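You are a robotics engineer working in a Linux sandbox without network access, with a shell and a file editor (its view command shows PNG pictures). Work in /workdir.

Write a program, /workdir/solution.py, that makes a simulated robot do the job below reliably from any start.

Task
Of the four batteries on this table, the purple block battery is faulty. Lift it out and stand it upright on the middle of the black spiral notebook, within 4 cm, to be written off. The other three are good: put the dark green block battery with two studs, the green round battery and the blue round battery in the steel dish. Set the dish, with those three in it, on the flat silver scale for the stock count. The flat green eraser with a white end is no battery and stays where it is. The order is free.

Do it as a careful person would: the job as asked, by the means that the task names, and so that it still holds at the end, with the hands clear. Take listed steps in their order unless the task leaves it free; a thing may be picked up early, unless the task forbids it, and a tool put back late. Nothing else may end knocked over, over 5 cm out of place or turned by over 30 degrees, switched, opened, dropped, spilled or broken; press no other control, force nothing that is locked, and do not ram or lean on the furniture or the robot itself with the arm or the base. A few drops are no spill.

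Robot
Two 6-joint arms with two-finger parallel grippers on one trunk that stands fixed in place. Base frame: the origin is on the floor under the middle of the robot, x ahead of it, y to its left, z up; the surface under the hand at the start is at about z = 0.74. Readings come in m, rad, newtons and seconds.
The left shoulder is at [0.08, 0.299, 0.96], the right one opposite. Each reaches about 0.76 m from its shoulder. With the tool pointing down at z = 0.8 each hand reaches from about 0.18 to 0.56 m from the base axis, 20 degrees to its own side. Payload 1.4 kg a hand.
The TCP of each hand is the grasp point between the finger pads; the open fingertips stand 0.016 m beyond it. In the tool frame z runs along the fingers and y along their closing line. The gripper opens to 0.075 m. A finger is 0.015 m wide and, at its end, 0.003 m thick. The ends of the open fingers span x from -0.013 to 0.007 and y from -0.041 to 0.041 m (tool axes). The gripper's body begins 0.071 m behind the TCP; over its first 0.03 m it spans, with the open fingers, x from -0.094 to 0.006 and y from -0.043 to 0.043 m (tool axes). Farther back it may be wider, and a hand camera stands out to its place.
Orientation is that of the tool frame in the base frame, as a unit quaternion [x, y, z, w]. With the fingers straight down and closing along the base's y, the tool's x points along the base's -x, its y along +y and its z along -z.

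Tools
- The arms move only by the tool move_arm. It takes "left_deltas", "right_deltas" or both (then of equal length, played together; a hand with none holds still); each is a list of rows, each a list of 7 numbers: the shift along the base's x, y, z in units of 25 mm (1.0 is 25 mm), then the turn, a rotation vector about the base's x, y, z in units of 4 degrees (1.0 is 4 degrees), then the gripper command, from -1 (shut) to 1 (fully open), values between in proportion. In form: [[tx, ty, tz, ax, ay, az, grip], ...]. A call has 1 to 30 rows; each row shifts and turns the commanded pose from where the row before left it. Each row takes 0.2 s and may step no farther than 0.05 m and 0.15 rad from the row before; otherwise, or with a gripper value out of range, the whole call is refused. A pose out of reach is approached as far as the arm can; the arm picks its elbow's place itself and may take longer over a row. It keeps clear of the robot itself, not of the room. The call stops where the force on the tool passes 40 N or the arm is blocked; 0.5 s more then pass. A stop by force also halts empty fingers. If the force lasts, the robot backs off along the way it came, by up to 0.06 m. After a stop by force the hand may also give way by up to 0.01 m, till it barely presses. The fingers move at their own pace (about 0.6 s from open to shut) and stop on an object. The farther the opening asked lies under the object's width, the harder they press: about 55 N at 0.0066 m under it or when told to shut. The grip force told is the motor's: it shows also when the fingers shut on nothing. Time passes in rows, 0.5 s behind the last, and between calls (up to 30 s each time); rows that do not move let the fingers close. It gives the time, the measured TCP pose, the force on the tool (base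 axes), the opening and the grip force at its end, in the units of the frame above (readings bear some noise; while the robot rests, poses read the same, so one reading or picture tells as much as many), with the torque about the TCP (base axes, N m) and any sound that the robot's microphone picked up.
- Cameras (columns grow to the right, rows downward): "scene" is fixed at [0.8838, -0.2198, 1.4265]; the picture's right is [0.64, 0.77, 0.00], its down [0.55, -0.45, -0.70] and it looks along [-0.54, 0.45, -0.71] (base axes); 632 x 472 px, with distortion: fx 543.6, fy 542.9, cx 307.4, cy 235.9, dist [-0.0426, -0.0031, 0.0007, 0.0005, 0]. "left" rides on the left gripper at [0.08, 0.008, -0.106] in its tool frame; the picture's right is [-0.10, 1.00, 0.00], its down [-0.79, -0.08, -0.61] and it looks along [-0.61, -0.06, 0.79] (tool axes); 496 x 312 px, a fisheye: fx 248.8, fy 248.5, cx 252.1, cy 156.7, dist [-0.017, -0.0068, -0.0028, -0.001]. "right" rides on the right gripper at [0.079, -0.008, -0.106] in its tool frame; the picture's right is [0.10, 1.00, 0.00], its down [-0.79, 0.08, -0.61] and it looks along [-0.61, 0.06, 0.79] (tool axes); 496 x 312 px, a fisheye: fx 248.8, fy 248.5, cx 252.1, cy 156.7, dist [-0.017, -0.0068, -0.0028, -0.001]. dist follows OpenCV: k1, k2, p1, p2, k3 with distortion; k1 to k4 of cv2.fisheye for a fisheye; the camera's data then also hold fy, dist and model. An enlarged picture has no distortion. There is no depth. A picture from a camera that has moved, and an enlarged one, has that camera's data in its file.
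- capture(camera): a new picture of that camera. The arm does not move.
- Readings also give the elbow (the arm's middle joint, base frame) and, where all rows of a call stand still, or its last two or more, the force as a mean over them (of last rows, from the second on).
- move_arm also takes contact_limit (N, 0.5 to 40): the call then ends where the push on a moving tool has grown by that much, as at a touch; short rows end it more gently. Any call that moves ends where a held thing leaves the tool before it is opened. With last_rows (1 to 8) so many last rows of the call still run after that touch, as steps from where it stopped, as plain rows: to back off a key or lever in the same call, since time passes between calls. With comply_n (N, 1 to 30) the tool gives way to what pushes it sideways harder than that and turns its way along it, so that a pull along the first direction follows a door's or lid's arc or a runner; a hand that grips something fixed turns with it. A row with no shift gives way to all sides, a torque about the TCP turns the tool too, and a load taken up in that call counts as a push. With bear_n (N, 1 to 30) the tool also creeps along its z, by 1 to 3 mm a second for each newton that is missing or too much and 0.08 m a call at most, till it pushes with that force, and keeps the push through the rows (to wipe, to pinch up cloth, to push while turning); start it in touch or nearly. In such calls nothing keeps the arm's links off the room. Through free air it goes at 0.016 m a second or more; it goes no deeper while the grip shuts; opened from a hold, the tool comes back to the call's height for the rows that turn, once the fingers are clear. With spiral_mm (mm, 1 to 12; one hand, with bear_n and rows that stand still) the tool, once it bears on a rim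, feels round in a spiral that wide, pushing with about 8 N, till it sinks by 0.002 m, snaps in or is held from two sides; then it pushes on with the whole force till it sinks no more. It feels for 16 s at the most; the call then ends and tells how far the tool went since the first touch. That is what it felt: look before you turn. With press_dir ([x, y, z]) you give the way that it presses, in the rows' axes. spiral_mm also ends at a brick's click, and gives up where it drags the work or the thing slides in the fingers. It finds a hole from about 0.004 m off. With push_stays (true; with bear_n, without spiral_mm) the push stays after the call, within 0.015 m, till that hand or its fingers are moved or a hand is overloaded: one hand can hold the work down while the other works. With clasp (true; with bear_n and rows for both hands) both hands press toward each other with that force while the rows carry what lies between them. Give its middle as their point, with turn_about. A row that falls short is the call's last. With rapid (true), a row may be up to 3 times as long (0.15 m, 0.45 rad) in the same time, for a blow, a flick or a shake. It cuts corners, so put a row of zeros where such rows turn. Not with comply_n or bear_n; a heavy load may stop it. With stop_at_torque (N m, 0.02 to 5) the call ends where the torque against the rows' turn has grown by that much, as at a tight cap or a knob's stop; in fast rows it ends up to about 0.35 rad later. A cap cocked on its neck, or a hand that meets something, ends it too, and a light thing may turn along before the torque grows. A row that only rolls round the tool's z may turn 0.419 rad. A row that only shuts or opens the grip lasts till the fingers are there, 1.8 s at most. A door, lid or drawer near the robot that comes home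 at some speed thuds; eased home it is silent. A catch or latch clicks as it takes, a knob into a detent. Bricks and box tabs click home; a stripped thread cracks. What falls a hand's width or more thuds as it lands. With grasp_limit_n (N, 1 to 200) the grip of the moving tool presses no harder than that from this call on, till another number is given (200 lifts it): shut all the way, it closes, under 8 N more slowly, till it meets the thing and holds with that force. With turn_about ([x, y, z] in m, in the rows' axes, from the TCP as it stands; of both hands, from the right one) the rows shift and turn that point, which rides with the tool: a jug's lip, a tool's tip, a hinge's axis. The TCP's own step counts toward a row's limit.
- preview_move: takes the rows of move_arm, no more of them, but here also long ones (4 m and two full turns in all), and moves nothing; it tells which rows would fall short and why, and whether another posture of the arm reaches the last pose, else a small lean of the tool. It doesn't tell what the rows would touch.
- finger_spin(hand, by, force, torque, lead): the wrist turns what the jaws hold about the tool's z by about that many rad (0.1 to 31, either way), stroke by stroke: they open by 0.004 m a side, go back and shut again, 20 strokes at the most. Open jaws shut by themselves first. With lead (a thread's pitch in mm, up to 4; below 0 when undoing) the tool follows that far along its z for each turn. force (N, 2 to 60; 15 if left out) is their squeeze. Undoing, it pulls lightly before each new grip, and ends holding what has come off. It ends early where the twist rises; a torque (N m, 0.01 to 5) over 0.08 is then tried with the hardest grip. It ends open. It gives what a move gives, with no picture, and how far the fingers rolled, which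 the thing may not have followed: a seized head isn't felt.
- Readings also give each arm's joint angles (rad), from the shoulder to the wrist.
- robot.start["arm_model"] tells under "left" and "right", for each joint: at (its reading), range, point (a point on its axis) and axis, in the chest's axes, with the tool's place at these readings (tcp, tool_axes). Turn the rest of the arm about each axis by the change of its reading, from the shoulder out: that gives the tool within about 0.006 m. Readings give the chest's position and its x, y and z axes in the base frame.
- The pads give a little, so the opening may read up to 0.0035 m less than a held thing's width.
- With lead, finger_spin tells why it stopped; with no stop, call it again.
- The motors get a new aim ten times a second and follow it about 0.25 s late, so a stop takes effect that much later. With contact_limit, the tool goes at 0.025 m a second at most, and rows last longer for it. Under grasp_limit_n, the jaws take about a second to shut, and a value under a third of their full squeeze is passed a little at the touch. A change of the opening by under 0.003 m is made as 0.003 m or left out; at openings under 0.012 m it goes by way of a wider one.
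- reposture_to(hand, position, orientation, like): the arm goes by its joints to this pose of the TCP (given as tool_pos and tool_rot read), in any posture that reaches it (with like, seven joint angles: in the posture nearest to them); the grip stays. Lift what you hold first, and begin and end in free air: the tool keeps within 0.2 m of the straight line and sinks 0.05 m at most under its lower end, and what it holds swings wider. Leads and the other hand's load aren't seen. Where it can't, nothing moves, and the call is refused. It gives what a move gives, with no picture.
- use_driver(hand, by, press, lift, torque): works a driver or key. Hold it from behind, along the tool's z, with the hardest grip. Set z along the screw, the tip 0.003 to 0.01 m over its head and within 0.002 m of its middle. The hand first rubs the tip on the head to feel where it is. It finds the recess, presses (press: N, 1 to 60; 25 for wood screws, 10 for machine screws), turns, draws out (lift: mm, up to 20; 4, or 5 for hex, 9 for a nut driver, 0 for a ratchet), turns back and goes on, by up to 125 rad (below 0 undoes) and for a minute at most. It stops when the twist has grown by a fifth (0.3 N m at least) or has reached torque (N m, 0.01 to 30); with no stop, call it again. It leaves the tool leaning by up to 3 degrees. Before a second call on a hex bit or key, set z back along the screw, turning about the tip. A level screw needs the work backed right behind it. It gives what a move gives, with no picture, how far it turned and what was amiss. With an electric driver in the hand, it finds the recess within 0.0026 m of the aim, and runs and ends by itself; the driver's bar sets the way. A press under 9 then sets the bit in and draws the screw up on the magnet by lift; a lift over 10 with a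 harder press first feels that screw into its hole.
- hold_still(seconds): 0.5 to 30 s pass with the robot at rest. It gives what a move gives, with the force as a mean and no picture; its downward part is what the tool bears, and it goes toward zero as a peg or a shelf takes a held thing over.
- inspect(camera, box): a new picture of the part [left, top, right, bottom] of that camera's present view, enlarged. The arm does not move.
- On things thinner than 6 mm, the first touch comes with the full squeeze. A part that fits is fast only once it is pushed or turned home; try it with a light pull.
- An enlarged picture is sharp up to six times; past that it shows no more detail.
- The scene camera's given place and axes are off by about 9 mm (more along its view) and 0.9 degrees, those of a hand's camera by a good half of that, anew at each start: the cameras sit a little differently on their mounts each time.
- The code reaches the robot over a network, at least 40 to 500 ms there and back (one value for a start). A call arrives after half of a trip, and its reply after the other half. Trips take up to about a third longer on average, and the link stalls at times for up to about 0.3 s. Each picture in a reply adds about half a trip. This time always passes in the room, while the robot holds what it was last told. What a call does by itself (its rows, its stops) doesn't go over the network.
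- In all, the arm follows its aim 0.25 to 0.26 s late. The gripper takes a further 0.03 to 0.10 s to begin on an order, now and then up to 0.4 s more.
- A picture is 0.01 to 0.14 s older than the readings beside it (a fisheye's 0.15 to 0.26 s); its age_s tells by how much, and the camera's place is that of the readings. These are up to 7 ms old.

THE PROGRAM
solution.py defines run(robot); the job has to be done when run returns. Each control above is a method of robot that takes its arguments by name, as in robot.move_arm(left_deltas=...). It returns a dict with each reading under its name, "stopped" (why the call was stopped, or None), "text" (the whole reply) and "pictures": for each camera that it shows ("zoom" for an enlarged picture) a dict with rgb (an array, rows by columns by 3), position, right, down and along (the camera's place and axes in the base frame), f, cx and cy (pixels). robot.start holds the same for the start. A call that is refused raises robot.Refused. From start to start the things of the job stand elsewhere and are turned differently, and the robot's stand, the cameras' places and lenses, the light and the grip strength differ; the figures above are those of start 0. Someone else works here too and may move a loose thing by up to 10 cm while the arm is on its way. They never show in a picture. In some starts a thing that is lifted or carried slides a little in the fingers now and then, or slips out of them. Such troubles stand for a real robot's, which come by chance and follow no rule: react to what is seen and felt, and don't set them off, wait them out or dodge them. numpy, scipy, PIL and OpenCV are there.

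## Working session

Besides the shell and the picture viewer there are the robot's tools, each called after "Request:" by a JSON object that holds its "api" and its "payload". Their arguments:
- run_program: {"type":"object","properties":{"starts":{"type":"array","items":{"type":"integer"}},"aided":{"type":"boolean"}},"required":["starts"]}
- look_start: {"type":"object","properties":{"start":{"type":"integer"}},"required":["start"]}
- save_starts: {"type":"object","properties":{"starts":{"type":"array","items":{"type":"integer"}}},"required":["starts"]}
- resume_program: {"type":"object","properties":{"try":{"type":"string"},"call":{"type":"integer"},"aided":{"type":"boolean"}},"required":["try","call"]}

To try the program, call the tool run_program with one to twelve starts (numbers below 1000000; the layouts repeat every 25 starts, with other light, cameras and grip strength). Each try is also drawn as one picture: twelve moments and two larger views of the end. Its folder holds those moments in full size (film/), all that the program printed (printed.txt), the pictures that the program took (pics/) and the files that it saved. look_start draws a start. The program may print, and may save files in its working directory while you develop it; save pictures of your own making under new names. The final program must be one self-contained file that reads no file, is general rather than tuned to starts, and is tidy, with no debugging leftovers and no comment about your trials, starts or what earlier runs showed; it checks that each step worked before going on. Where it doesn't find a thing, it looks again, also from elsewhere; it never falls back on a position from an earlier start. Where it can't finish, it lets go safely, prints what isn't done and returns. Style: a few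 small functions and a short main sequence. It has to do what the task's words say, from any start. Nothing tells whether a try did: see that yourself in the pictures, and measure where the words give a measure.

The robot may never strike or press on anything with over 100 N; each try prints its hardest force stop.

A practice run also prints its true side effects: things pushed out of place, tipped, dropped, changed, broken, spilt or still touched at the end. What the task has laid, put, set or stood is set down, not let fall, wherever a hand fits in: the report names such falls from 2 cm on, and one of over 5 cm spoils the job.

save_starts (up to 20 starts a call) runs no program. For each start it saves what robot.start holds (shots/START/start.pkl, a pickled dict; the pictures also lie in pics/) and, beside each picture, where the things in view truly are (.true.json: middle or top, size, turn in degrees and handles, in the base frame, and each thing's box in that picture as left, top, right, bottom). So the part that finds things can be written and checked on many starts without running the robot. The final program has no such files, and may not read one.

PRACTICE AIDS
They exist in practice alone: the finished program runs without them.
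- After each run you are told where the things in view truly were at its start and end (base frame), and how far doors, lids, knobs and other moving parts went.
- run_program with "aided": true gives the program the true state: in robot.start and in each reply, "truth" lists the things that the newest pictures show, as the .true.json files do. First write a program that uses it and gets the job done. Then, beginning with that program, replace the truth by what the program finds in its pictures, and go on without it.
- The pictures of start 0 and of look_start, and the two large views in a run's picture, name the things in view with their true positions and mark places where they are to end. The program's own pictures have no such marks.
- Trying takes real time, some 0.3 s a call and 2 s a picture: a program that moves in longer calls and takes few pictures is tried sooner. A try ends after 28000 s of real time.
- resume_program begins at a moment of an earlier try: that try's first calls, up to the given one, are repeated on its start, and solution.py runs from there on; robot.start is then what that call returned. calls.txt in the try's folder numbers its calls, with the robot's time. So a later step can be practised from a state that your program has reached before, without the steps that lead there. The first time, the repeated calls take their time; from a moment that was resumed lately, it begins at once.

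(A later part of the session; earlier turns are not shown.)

View /workdir/dev/sheet0.png

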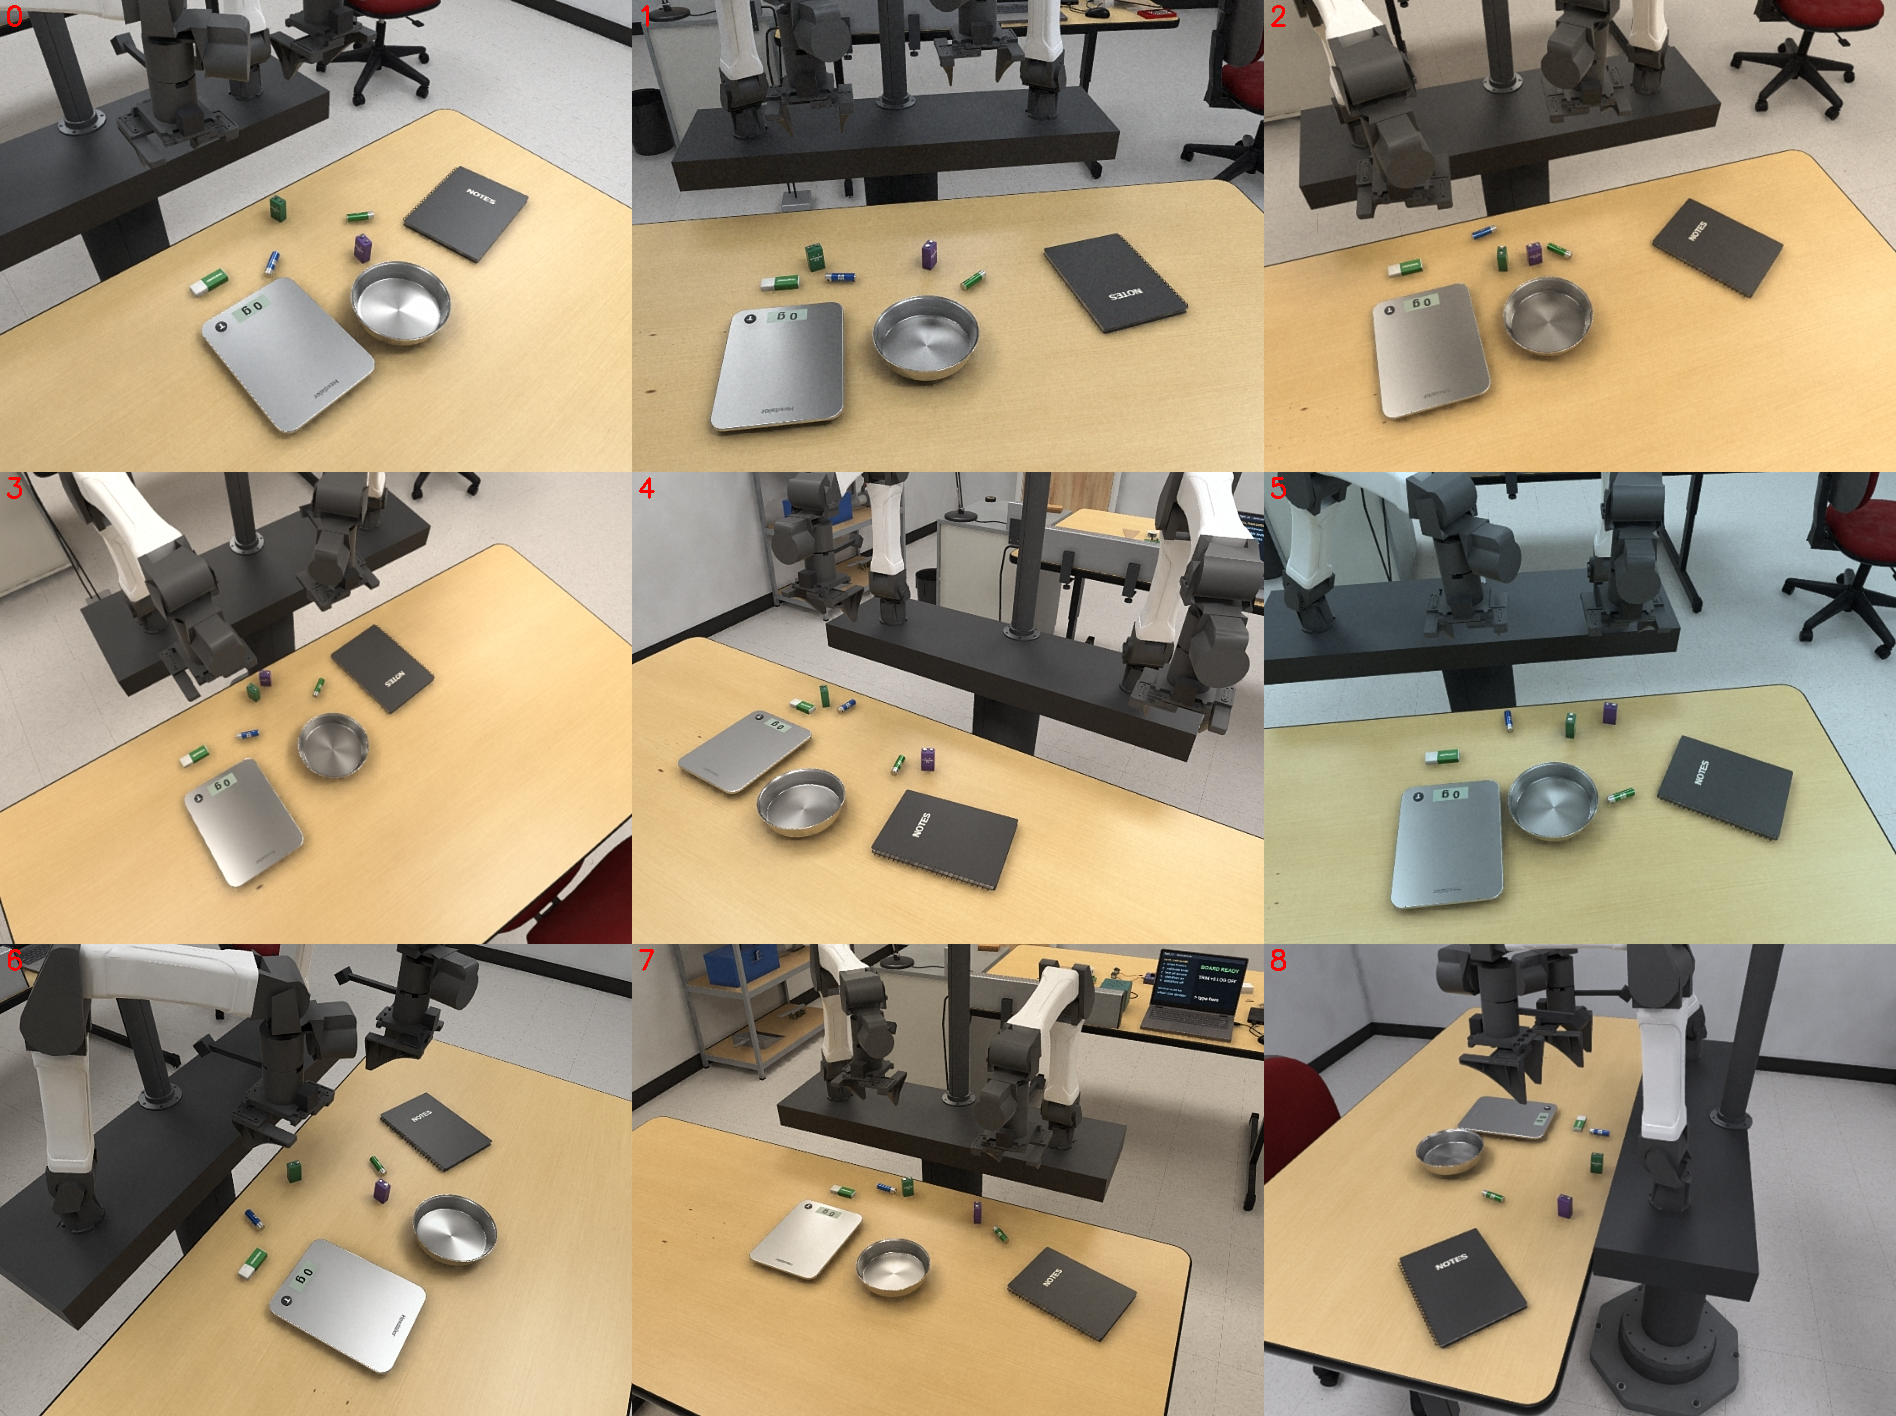

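View /workdir/dev/sheet1.png

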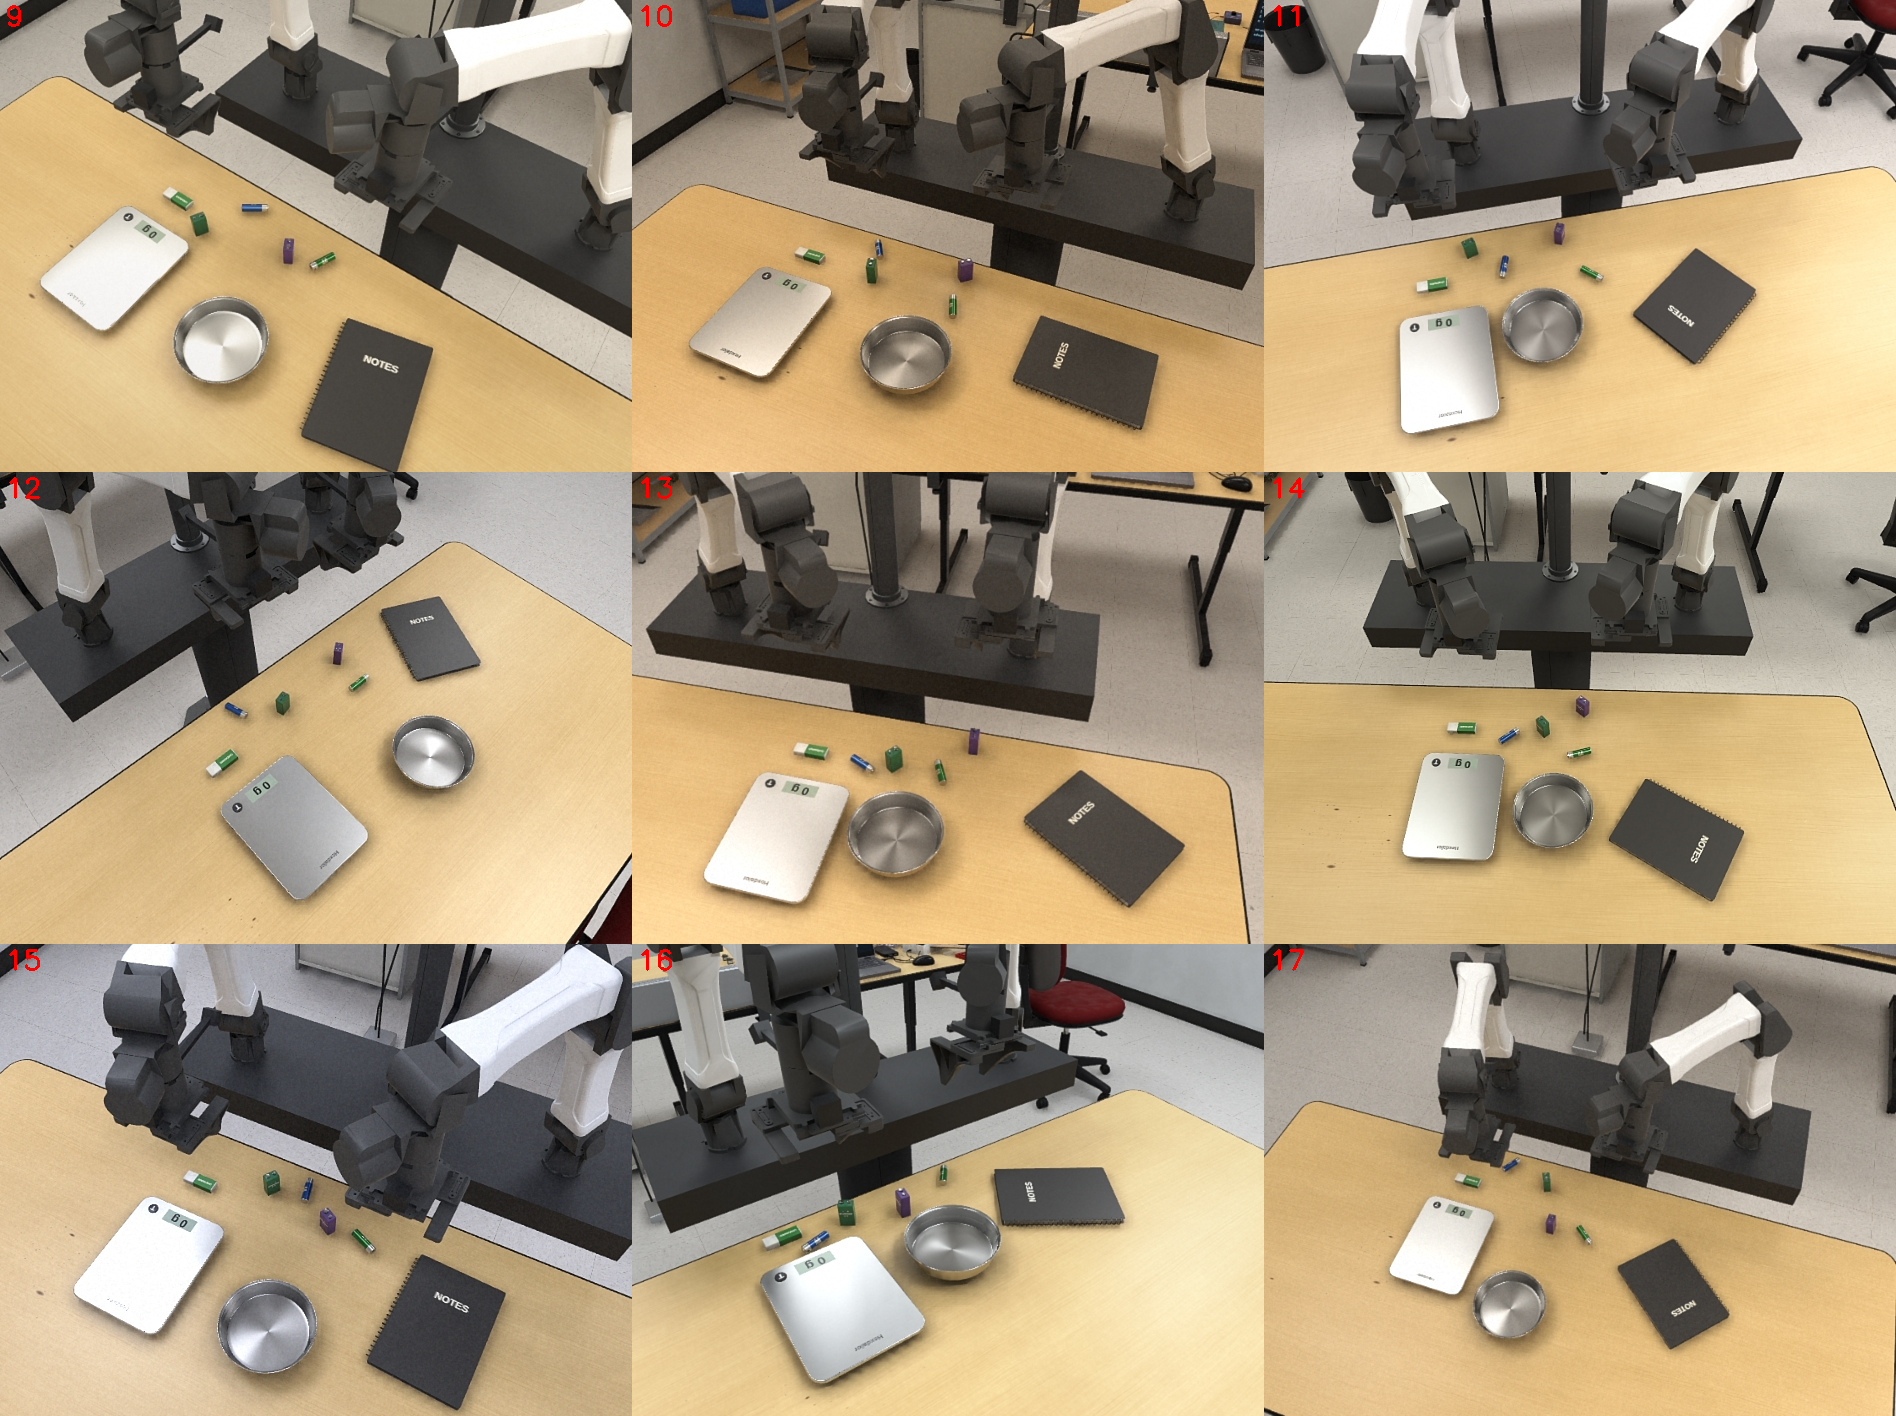

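View /workdir/dev/sheet2.png

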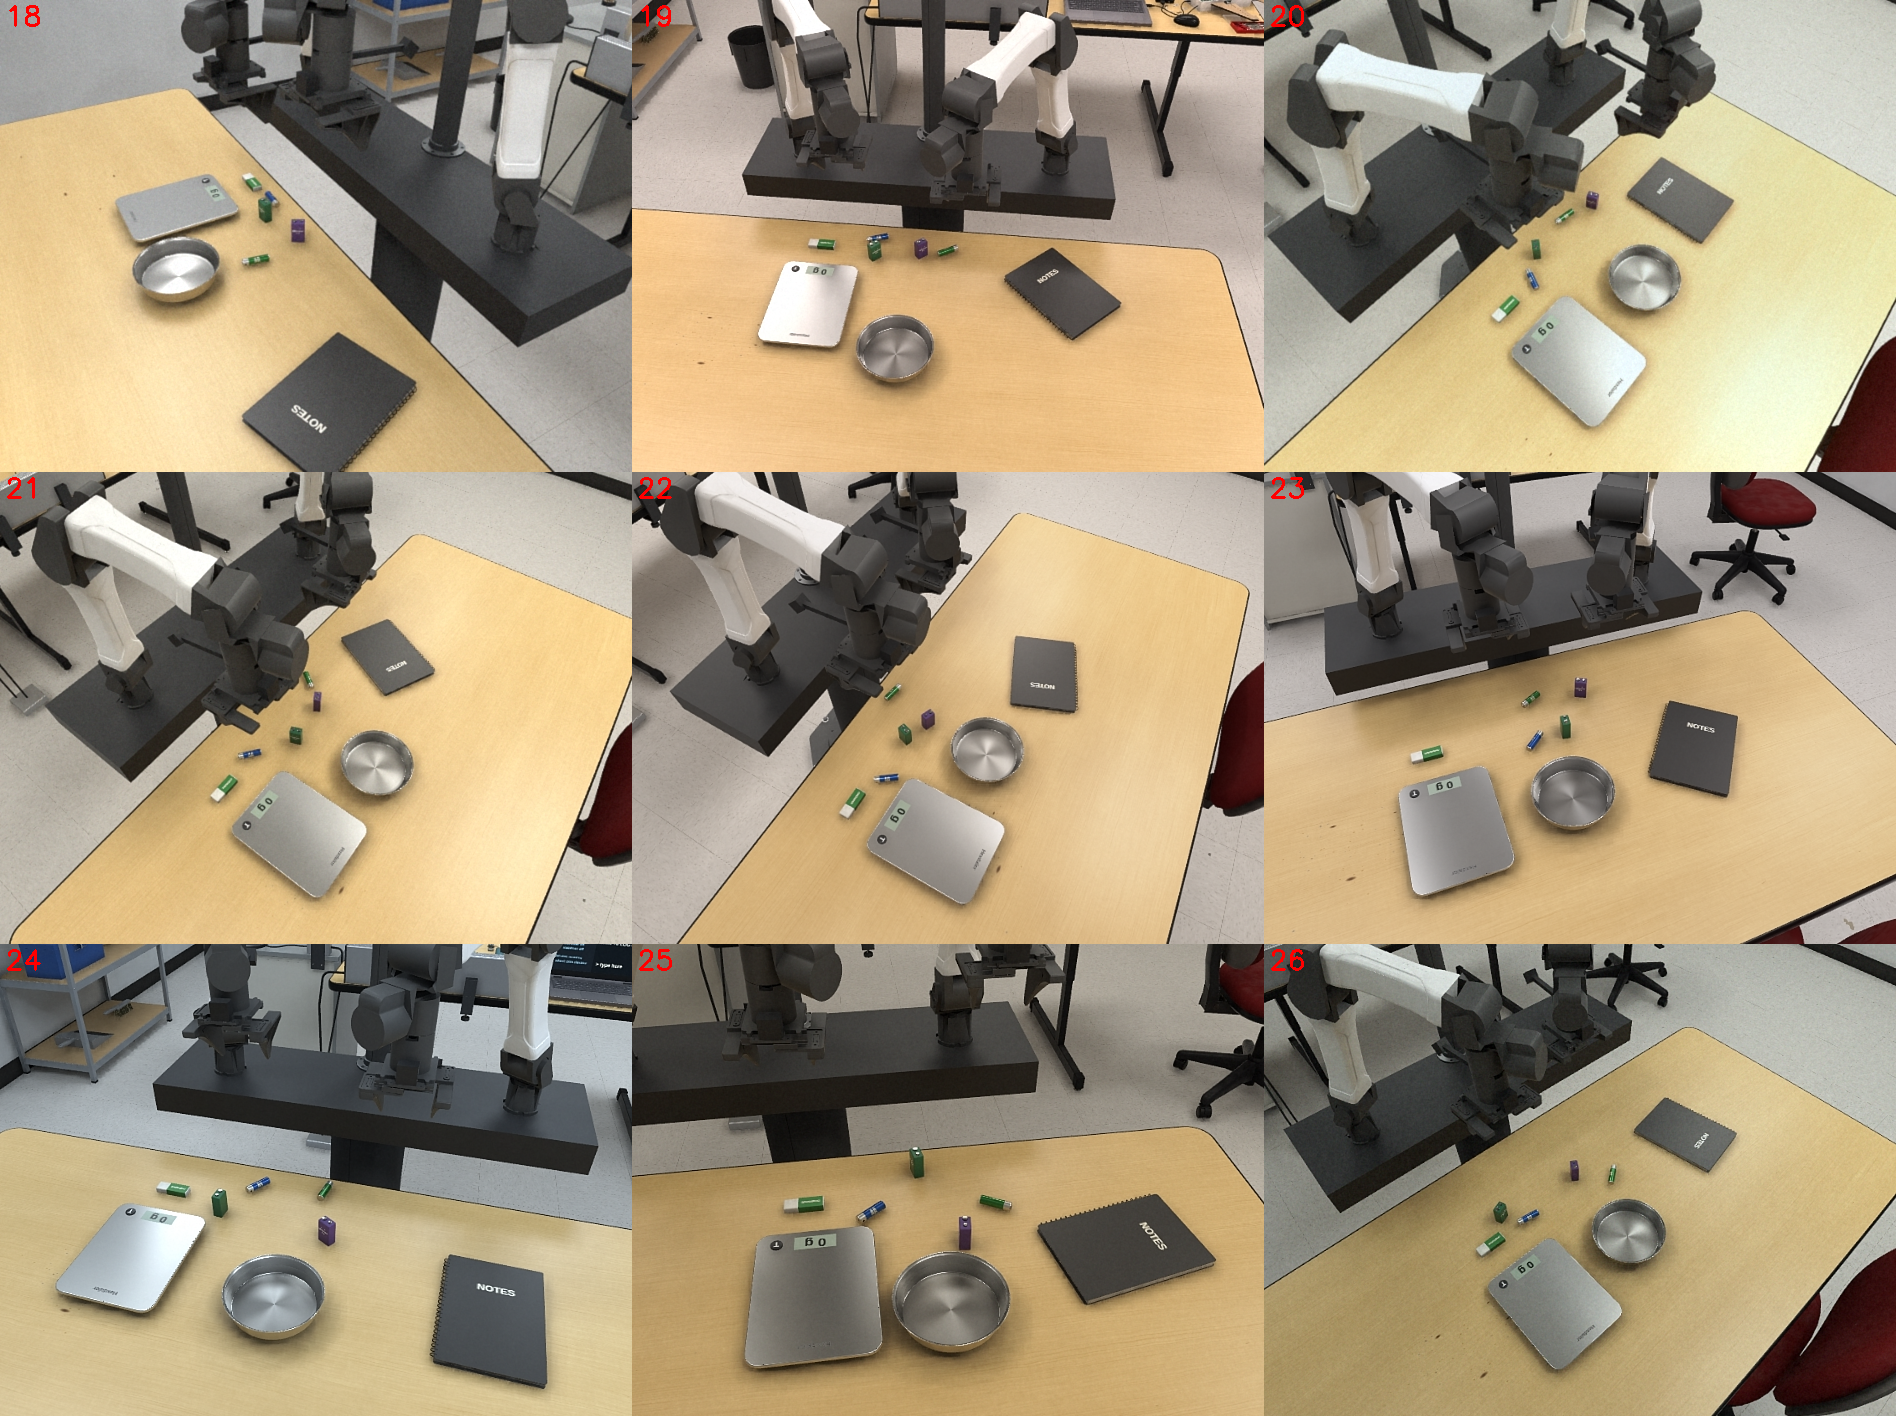

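```bash
cd /workdir; cat > dev/sheet2.py <<'E'
import pickle,json,sys,numpy as np,cv2
def load(s): return pickle.load(open(f'/workdir/shots/{s}/start.pkl','rb'))
ims=[]
for s in [0,1,5]:
    ims.append(np.hstack([cv2.resize(load(s)['pictures'][c]['rgb'],None,fx=1.8,fy=1.8,interpolation=cv2.INTER_CUBIC) for c in ('left','right')]))
cv2.imwrite(f'/workdir/dev/sheeth.png',np.vstack(ims)[...,::-1])
E
python3 dev/sheet2.py
```

```text
(no output)
```

View /workdir/dev/sheeth.png

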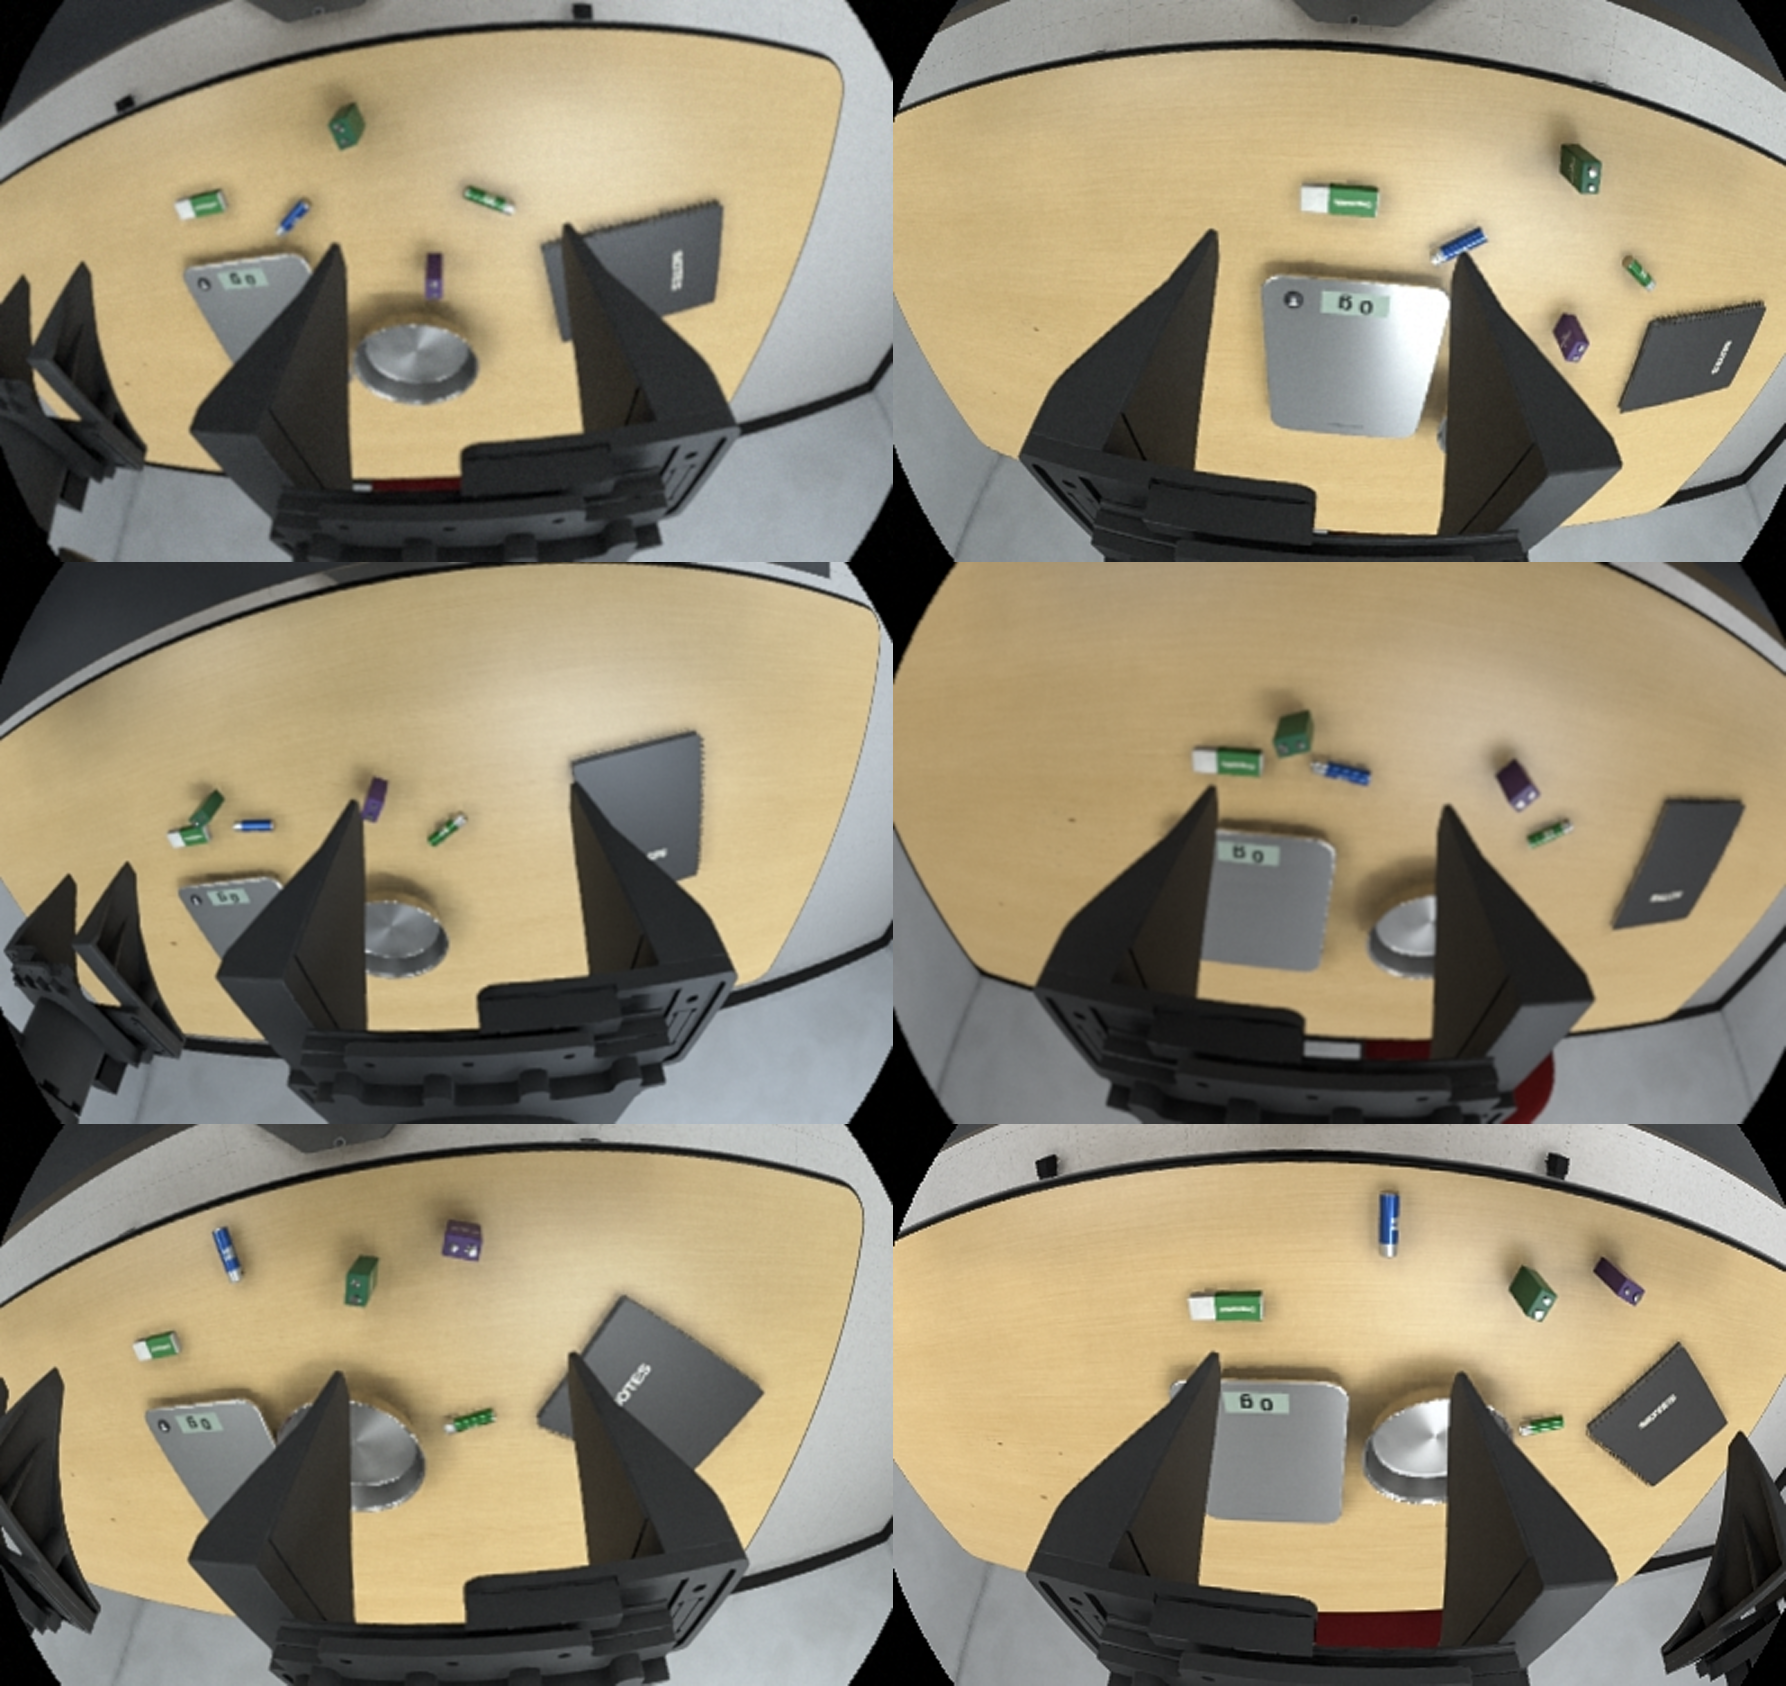

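```bash
cd /workdir; cat > solution.py <<'E'
import time, pickle, numpy as np
def run(robot):
    log=[]
    def call(name,**k):
        t=time.time()
        r=getattr(robot,name)(**k)
        print('==',name,{a:(b if a not in('left_deltas','right_deltas') else (len(b),np.round(np.sum(b,0),2).tolist())) for a,b in k.items()},'real %.1f'%(time.time()-t),'pics',list(r.get('pictures',{})), 'keys',[x for x in r if x not in robot.start])
        print('   ',r.get('clock'),r.get('left_tool_pos'),r.get('left_tool_rot'),r.get('left_force'),r.get('left_finger_gap'),r.get('stopped'))
        log.append((name,k,r))
        return r
    print(dir(robot))
    r=call('move_arm',left_deltas=[[1,0,0,0,0,0,1]]*4)
    print(r['text'])
    for i in range(2): call('move_arm',left_deltas=[[0,0,0,0,0,0,1]])
    for i in range(4): call('move_arm',left_deltas=[[0,0.08,0,0,0,0,1]])
    r=call('preview_move',left_deltas=[[4,0,-4,0,0,0,1],[8,0,-2,0,0,0,1]]); print(r['text'])
    r=call('hold_still',seconds=0.5); print(r['text'])
    r=call('inspect',camera='scene',box=[340,250,460,350]); print(r['text'], {a:(b.shape if a=='rgb' else b) for a,b in r['pictures']['zoom'].items()})
    call('inspect',camera='scene',box=[330,195,410,270])
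    call('inspect',camera='scene',box=[180,180,310,310])
    call('move_arm',left_deltas=[[0,0,-1,0,0,0,1]]*6)
    r=call('inspect',camera='left',box=[170,70,330,190]); print(r['text'], {a:(b.shape if a=='rgb' else b) for a,b in r['pictures']['zoom'].items()})
    call('move_arm',left_deltas=[[0,0,0,0,0,0,0]])
    call('move_arm',left_deltas=[[0,0,0,0,0,0,-1]])
    call('capture',camera='left')
    r=call('reposture_to',hand='left',position=[0.4,0.3,0.9],orientation=[0.7071,0.7071,0,0]); print(r['text'])
    call('move_arm',left_deltas=[[0,0,0,0,0,0,1]])
    call('inspect',camera='scene',box=[230,0,430,200])
    pickle.dump(log,open('log.pkl','wb'))
E
```

```text
(no output)
```

Request:
{"api": "run_program", "payload": {"starts": [0], "aided": true}}

```text
start 0: the program ran to its end; ended at 15 s after 20 calls; force stops 0; side effects: none; picture: runs/003_start0/film.png
truly, at the start (base frame, m): purple nine volt battery middle [0.462, 0.253, 0.764], turned -7.0 degrees; notebook middle [0.5, 0.481, 0.746], turned 11.0 degrees; green nine volt battery middle [0.293, 0.202, 0.764], turned 11.0 degrees; steel parts dish middle [0.585, 0.214, 0.761], turned 91.0 degrees; aa battery middle [0.39, 0.315, 0.747], turned -119.0 degrees; aa battery middle [0.383, 0.12, 0.747], turned 127.0 degrees; bench scale pan top [0.548, 0.038, 0.758], turned -90.0 degrees; eraser middle [0.35, 0.018, 0.746], turned -90.0 degrees; bench scale tare button middle [0.444, -0.017, 0.759], slid to -0.0 (shut 0.0, open 0.002); bench scale middle [0.53, 0.038, 0.749], turned -90.0 degrees
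truly, at the end (base frame, m): purple nine volt battery middle [0.462, 0.253, 0.764], turned -7.0 degrees; notebook middle [0.5, 0.481, 0.746], turned 11.0 degrees; green nine volt battery middle [0.293, 0.202, 0.764], turned 11.0 degrees; steel parts dish middle [0.585, 0.214, 0.761], turned 91.0 degrees; aa battery middle [0.39, 0.315, 0.747], turned -119.0 degrees; aa battery middle [0.383, 0.12, 0.747], turned 127.0 degrees; bench scale pan top [0.548, 0.038, 0.758], turned -90.0 degrees; eraser middle [0.35, 0.018, 0.746], turned -90.0 degrees; bench scale tare button middle [0.444, -0.017, 0.759], slid to -0.0 (shut 0.0, open 0.002); bench scale middle [0.53, 0.038, 0.749], turned -90.0 degrees
truly, parts that move: bench scale tare button slides from 0 (shut) to 2 (open) mm: -0 at the start, -0 to -0 on the way, -0 at the end
0, 0.003, 0.005] [0.9, 0.8, 2.5] 0.075 None
== inspect {'camera': 'left', 'box': [170, 70, 330, 190]} real 0.9 pics ['zoom'] keys ['2.85 times; it has an f, cx and cy of its own']
    None None None None None None
2.85 times; it has an f, cx and cy of its own {'position': array([0.2904, 0.3057, 0.9678]), 'right': array([0.1031, 0.9947, 0.0071]), 'down': array([ 0.7805, -0.0853,  0.6193]), 'along': array([ 0.6166, -0.0582, -0.7851]), 'f': 708.9, 'cx': 254.8, 'cy': 332.8, 'age_s': 0.177, 'rgb': (496, 496, 3)}
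== move_arm {'left_deltas': (1, [0, 0, 0, 0, 0, 0, 0])} real 0.8 pics [] keys ['left_mean force', 'right_mean force', "left joints allow a turn about the tool's z of"]
    10.7 [0.3707, 0.2973, 0.8628] [0.003, 1.0, 0.003, 0.005] [0.1, -0.3, 1.7] 0.038 None
== move_arm {'left_deltas': (1, [0, 0, 0, 0, 0, 0, -1])} real 1.1 pics [] keys ['left_mean force', 'right_mean force', "left joints allow a turn about the tool's z of"]
    11.7 [0.3702, 0.2973, 0.8626] [0.003, 1.0, 0.003, 0.004] [0.0, 0.2, 1.6] 0.0 None
== capture {'camera': 'left'} real 0.8 pics ['left'] keys ['taken']
    None None None None None None
== reposture_to {'hand': 'left', 'position': [0.4, 0.3, 0.9], 'orientation': [0.7071, 0.7071, 0, 0]} real 0.9 pics [] keys []
    13.2 [0.3986, 0.3016, 0.8949] [0.705, 0.709, -0.002, -0.006] [0.0, -0.3, -2.2] 0.0 None
clock: 13.2
left_tool_pos: [0.3986, 0.3016, 0.8949]
left_tool_rot: [0.705, 0.709, -0.002, -0.006]
left_force: [0.0, -0.3, -2.2]
left_wrist_torque: [-0.04, 0.01, 0.0]
left_finger_gap: 0.0
left_finger_force: 42.3
left_joint angles: [0.127, 0.321, 0.0, 1.794, 1.037, 1.574, -1.438]
left_elbow: [0.1631, 0.2868, 1.2101]
right_tool_pos: [0.2705, 0.0421, 0.974]
right_tool_rot: [-0.003, 1.0, 0.003, 0.005]
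right_force: [0.4, -0.3, 0.2]
right_wrist_torque: [0.02, -0.02, 0.0]
right_finger_gap: 0.075
right_finger_force: 0.1
right_joint angles: [0.934, 0.628, 0.0, 1.018, 1.484, 1.576, 0.929]
right_elbow: [0.1639, -0.1591, 1.1731]
chest position: [-0.0001, 0.0, 0.96]
chest axes: [[1.0, 0.0, 0.0], [0.0, 1.0, 0.0], [0.0, 0.0, 1.0]]
== move_arm {'left_deltas': (1, [0, 0, 0, 0, 0, 0, 1])} real 0.7 pics [] keys ['left_mean force', 'right_mean force', "left joints allow a turn about the tool's z of"]
    14.4 [0.398, 0.301, 0.8963] [0.706, 0.708, -0.003, -0.006] [-0.6, 0.1, -1.1] 0.075 None
== inspect {'camera': 'scene', 'box': [230, 0, 430, 200]} real 0.8 pics ['zoom'] keys ['2.33 times; it has an f, cx and cy of its own']
    None None None None None None
```

```bash
cd /workdir; ls runs/003_start0 runs/003_start0/pics; head -120 runs/003_start0/printed.txt | cut -c1-400; cat runs/003_start0/calls.txt | cut -c1-200
```

```text
runs/003_start0:
calls.txt
film
film.png
log.pkl
pics
printed.txt
solution.py

runs/003_start0/pics:
000_left.json
000_left.png
000_right.json
000_right.png
000_scene.json
000_scene.png
011_zoom.json
011_zoom.png
012_zoom.json
012_zoom.png
013_zoom.json
013_zoom.png
015_zoom.json
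015_zoom.png
019_left.json
019_left.png
022_zoom.json
022_zoom.png
['Refused', '__class__', '__delattr__', '__dict__', '__dir__', '__doc__', '__eq__', '__firstlineno__', '__format__', '__ge__', '__getattr__', '__getattribute__', '__getstate__', '__gt__', '__hash__', '__init__', '__init_subclass__', '__le__', '__lt__', '__module__', '__ne__', '__new__', '__reduce__', '__reduce_ex__', '__repr__', '__setattr__', '__sizeof__', '__static_attributes__', '__str__', '__s
== move_arm {'left_deltas': (4, [4, 0, 0, 0, 0, 0, 4])} real 1.0 pics [] keys ["left joints allow a turn about the tool's z of"]
    1.4 [0.3666, 0.2893, 1.0104] [0.004, 1.0, 0.003, 0.001] [-7.7, -0.3, -4.1] 0.075 None
clock: 1.4
left_tool_pos: [0.3666, 0.2893, 1.0104]
left_tool_rot: [0.004, 1.0, 0.003, 0.001]
left_force: [-7.7, -0.3, -4.1]
left_wrist_torque: [-0.02, 0.0, 0.03]
left_finger_gap: 0.075
left_finger_force: 0.1
left_joint angles: [0.035, 0.312, 0.0, 1.34, 1.487, 1.578, 0.028]
left_elbow: [0.161, 0.2961, 1.2111]
right_tool_pos: [0.2705, 0.0421, 0.9741]
right_tool_rot: [-0.003, 1.0, 0.003, 0.005]
right_force: [-0.3, 0.3, -1.0]
right_wrist_torque: [0.0, 0.0, 0.01]
right_finger_gap: 0.075
right_finger_force: 0.0
right_joint angles: [0.934, 0.628, 0.0, 1.018, 1.485, 1.576, 0.929]
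right_elbow: [0.1639, -0.1591, 1.1731]
left joints allow a turn about the tool's z of: [2.094, -2.094]
chest position: [-0.0001, 0.0, 0.96]
chest axes: [[1.0, 0.0, 0.0], [0.0, 1.0, 0.0], [0.0, 0.0, 1.0]]
== move_arm {'left_deltas': (1, [0, 0, 0, 0, 0, 0, 1])} real 0.7 pics [] keys ['left_mean force', 'right_mean force', "left joints allow a turn about the tool's z of"]
    2.1 [0.3669, 0.2894, 1.0104] [0.004, 1.0, 0.003, 0.001] [-4.8, -0.9, -2.3] 0.075 None
== move_arm {'left_deltas': (1, [0, 0, 0, 0, 0, 0, 1])} real 0.9 pics [] keys ['left_mean force', 'right_mean force', "left joints allow a turn about the tool's z of"]
    2.9 [0.3669, 0.2894, 1.0104] [0.004, 1.0, 0.003, 0.001] [-4.7, 0.2, -2.7] 0.075 None
== move_arm {'left_deltas': (1, [0.0, 0.08, 0.0, 0.0, 0.0, 0.0, 1.0])} real 0.5 pics [] keys ["left joints allow a turn about the tool's z of"]
    3.7 [0.3669, 0.2912, 1.0102] [0.004, 1.0, 0.003, 0.002] [-3.6, -0.3, -1.7] 0.075 None
== move_arm {'left_deltas': (1, [0.0, 0.08, 0.0, 0.0, 0.0, 0.0, 1.0])} real 0.7 pics [] keys ["left joints allow a turn about the tool's z of"]
    4.5 [0.3669, 0.2925, 1.0104] [0.004, 1.0, 0.003, 0.002] [-3.1, -0.5, -1.5] 0.075 None
== move_arm {'left_deltas': (1, [0.0, 0.08, 0.0, 0.0, 0.0, 0.0, 1.0])} real 0.9 pics [] keys ["left joints allow a turn about the tool's z of"]
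    5.3 [0.3667, 0.2953, 1.0103] [0.004, 1.0, 0.003, 0.002] [1.6, -2.2, 1.3] 0.075 None
== move_arm {'left_deltas': (1, [0.0, 0.08, 0.0, 0.0, 0.0, 0.0, 1.0])} real 1.0 pics [] keys ["left joints allow a turn about the tool's z of"]
    6.0 [0.3669, 0.2973, 1.0101] [0.004, 1.0, 0.003, 0.002] [-1.1, -1.0, -0.8] 0.075 None
== preview_move {'left_deltas': (2, [12, 0, -6, 0, 0, 0, 2])} real 0.3 pics [] keys ['left hand would fall short']
    None None None None None None
left hand would fall short: row 2 (row 2: joint 4 at its end (1 is at the shoulder); short by 0.156 m and 0.0 rad; no clear posture reaches the last pose from here)
== hold_still {'seconds': 0.5} real 0.7 pics [] keys ['left_mean force', 'right_mean force']
    7.2 [0.3669, 0.2973, 1.0101] [0.004, 1.0, 0.003, 0.002] [-1.2, -0.8, 0.6] 0.075 None
clock: 7.2
left_tool_pos: [0.3669, 0.2973, 1.0101]
left_tool_rot: [0.004, 1.0, 0.003, 0.002]
left_force: [-1.2, -0.8, 0.6]
left_mean force: [-0.84, -0.41, -0.02]
left_wrist_torque: [0.0, -0.02, 0.07]
left_finger_gap: 0.075
left_finger_force: 0.1
left_joint angles: [0.012, 0.312, 0.0, 1.342, 1.485, 1.578, 0.005]
left_elbow: [0.161, 0.299, 1.211]
right_tool_pos: [0.2705, 0.0421, 0.974]
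right_tool_rot: [-0.003, 1.0, 0.003, 0.005]
right_force: [0.9, 1.1, -0.1]
right_mean force: [0.12, 0.02, 0.22]
right_wrist_torque: [0.02, 0.0, 0.02]
right_finger_gap: 0.075
right_finger_force: 0.0
right_joint angles: [0.934, 0.628, 0.0, 1.018, 1.484, 1.576, 0.929]
right_elbow: [0.1639, -0.1591, 1.1731]
chest position: [-0.0001, 0.0, 0.96]
chest axes: [[1.0, 0.0, 0.0], [0.0, 1.0, 0.0], [0.0, 0.0, 1.0]]
== inspect {'camera': 'scene', 'box': [340, 250, 460, 350]} real 1.1 pics ['zoom'] keys ['4.69 times; it has an f, cx and cy of its own']
    None None None None None None
4.69 times; it has an f, cx and cy of its own {'position': array([ 0.8838, -0.2198,  1.4265]), 'right': array([0.6371, 0.7708, 0.    ]), 'down': array([ 0.5499, -0.4545, -0.7007]), 'along': array([-0.5401,  0.4464, -0.7134]), 'f': 2550.2, 'cx': -120.1, 'cy': -66.2, 'age_s': 0.076, 'rgb': (472, 632, 3)}
== inspect {'camera': 'scene', 'box': [330, 195, 410, 270]} real 0.8 pics ['zoom'] keys ['6.28 times; it has an f, cx and cy of its own']
    None None None None None None
== inspect {'camera': 'scene', 'box': [180, 180, 310, 310]} real 0.6 pics ['zoom'] keys ['3.62 times; it has an f, cx and cy of its own']
    None None None None None None
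== move_arm {'left_deltas': (6, [0, 0, -6, 0, 0, 0, 6])} real 1.5 pics [] keys ["left joints allow a turn about the tool's z of"]
    9.6 [0.3704, 0.2973, 0.8634] [0.003, 1.0, 0.003, 0.005] [0.9, 0.8, 2.5] 0.075 None
== inspect {'camera': 'left', 'box': [170, 70, 330, 190]} real 0.9 pics ['zoom'] keys ['2.85 times; it has an f, cx and cy of its own']
    None None None None None None
2.85 times; it has an f, cx and cy of its own {'position': array([0.2904, 0.3057, 0.9678]), 'right': array([0.1031, 0.9947, 0.0071]), 'down': array([ 0.7805, -0.0853,  0.6193]), 'along': array([ 0.6166, -0.0582, -0.7851]), 'f': 708.9, 'cx': 254.8, 'cy': 332.8, 'age_s': 0.177, 'rgb': (496, 496, 3)}
== move_arm {'left_deltas': (1, [0, 0, 0, 0, 0, 0, 0])} real 0.8 pics [] keys ['left_mean force', 'right_mean force', "left joints allow a turn about the tool's z of"]
    10.7 [0.3707, 0.2973, 0.8628] [0.003, 1.0, 0.003, 0.005] [0.1, -0.3, 1.7] 0.038 None
== move_arm {'left_deltas': (1, [0, 0, 0, 0, 0, 0, -1])} real 1.1 pics [] keys ['left_mean force', 'right_mean force', "left joints allow a turn about the tool's z of"]
    11.7 [0.3702, 0.2973, 0.8626] [0.003, 1.0, 0.003, 0.004] [0.0, 0.2, 1.6] 0.0 None
== capture {'camera': 'left'} real 0.8 pics ['left'] keys ['taken']
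    None None None None None None
== reposture_to {'hand': 'left', 'position': [0.4, 0.3, 0.9], 'orientation': [0.7071, 0.7071, 0, 0]} real 0.9 pics [] keys []
    13.2 [0.3986, 0.3016, 0.8949] [0.705, 0.709, -0.002, -0.006] [0.0, -0.3, -2.2] 0.0 None
clock: 13.2
left_tool_pos: [0.3986, 0.3016, 0.8949]
left_tool_rot: [0.705, 0.709, -0.002, -0.006]
left_force: [0.0, -0.3, -2.2]
left_wrist_torque: [-0.04, 0.01, 0.0]
left_finger_gap: 0.0
left_finger_force: 42.3
left_joint angles: [0.127, 0.321, 0.0, 1.794, 1.037, 1.574, -1.438]
left_elbow: [0.1631, 0.2868, 1.2101]
right_tool_pos: [0.2705, 0.0421, 0.974]
right_tool_rot: [-0.003, 1.0, 0.003, 0.005]
right_force: [0.4, -0.3, 0.2]
right_wrist_torque: [0.02, -0.02, 0.0]
right_finger_gap: 0.075
right_finger_force: 0.1
right_joint angles: [0.934, 0.628, 0.0, 1.018, 1.484, 1.576, 0.929]
right_elbow: [0.1639, -0.1591, 1.1731]
chest position: [-0.0001, 0.0, 0.96]
chest axes: [[1.0, 0.0, 0.0], [0.0, 1.0, 0.0], [0.0, 0.0, 1.0]]
== move_arm {'left_deltas': (1, [0, 0, 0, 0, 0, 0, 1])} real 0.7 pics [] keys ['left_mean force', 'right_mean force', "left joints allow a turn about the tool's z of"]
    14.4 [0.398, 0.301, 0.8963] [0.706, 0.708, -0.003, -0.006] [-0.6, 0.1, -1.1] 0.075 None
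== inspect {'camera': 'scene', 'box': [230, 0, 430, 200]} real 0.8 pics ['zoom'] keys ['2.33 times; it has an f, cx and cy of its own']
    None None None None None None
1 1.4 s move_arm
2 2.1 s move_arm
3 2.9 s move_arm
4 3.7 s move_arm
5 4.5 s move_arm
6 5.3 s move_arm
7 6.0 s move_arm
8 6.1 s preview_move
9 7.2 s hold_still
10 7.3 s inspect
11 7.6 s inspect
12 7.7 s inspect
13 9.6 s move_arm
14 9.6 s inspect
15 10.7 s move_arm
16 11.7 s move_arm
17 11.8 s capture
18 13.2 s reposture_to
19 14.4 s move_arm
20 14.4 s inspect
```

```bash
cd /workdir; python3 -c "
import cv2,numpy as np
p='runs/003_start0/pics/'
ims=[cv2.imread(p+n+'.png') for n in ['011_zoom','012_zoom','013_zoom','015_zoom','019_left','022_zoom']]
def pad(i): 
    o=np.zeros((496,632,3),np.uint8); o[:i.shape[0],:i.shape[1]]=i; return o
ims=[pad(i) for i in ims]
cv2.imwrite('dev/v.png',np.vstack([np.hstack(ims[:3]),np.hstack(ims[3:])]))
"
```

```text
(no output)
```

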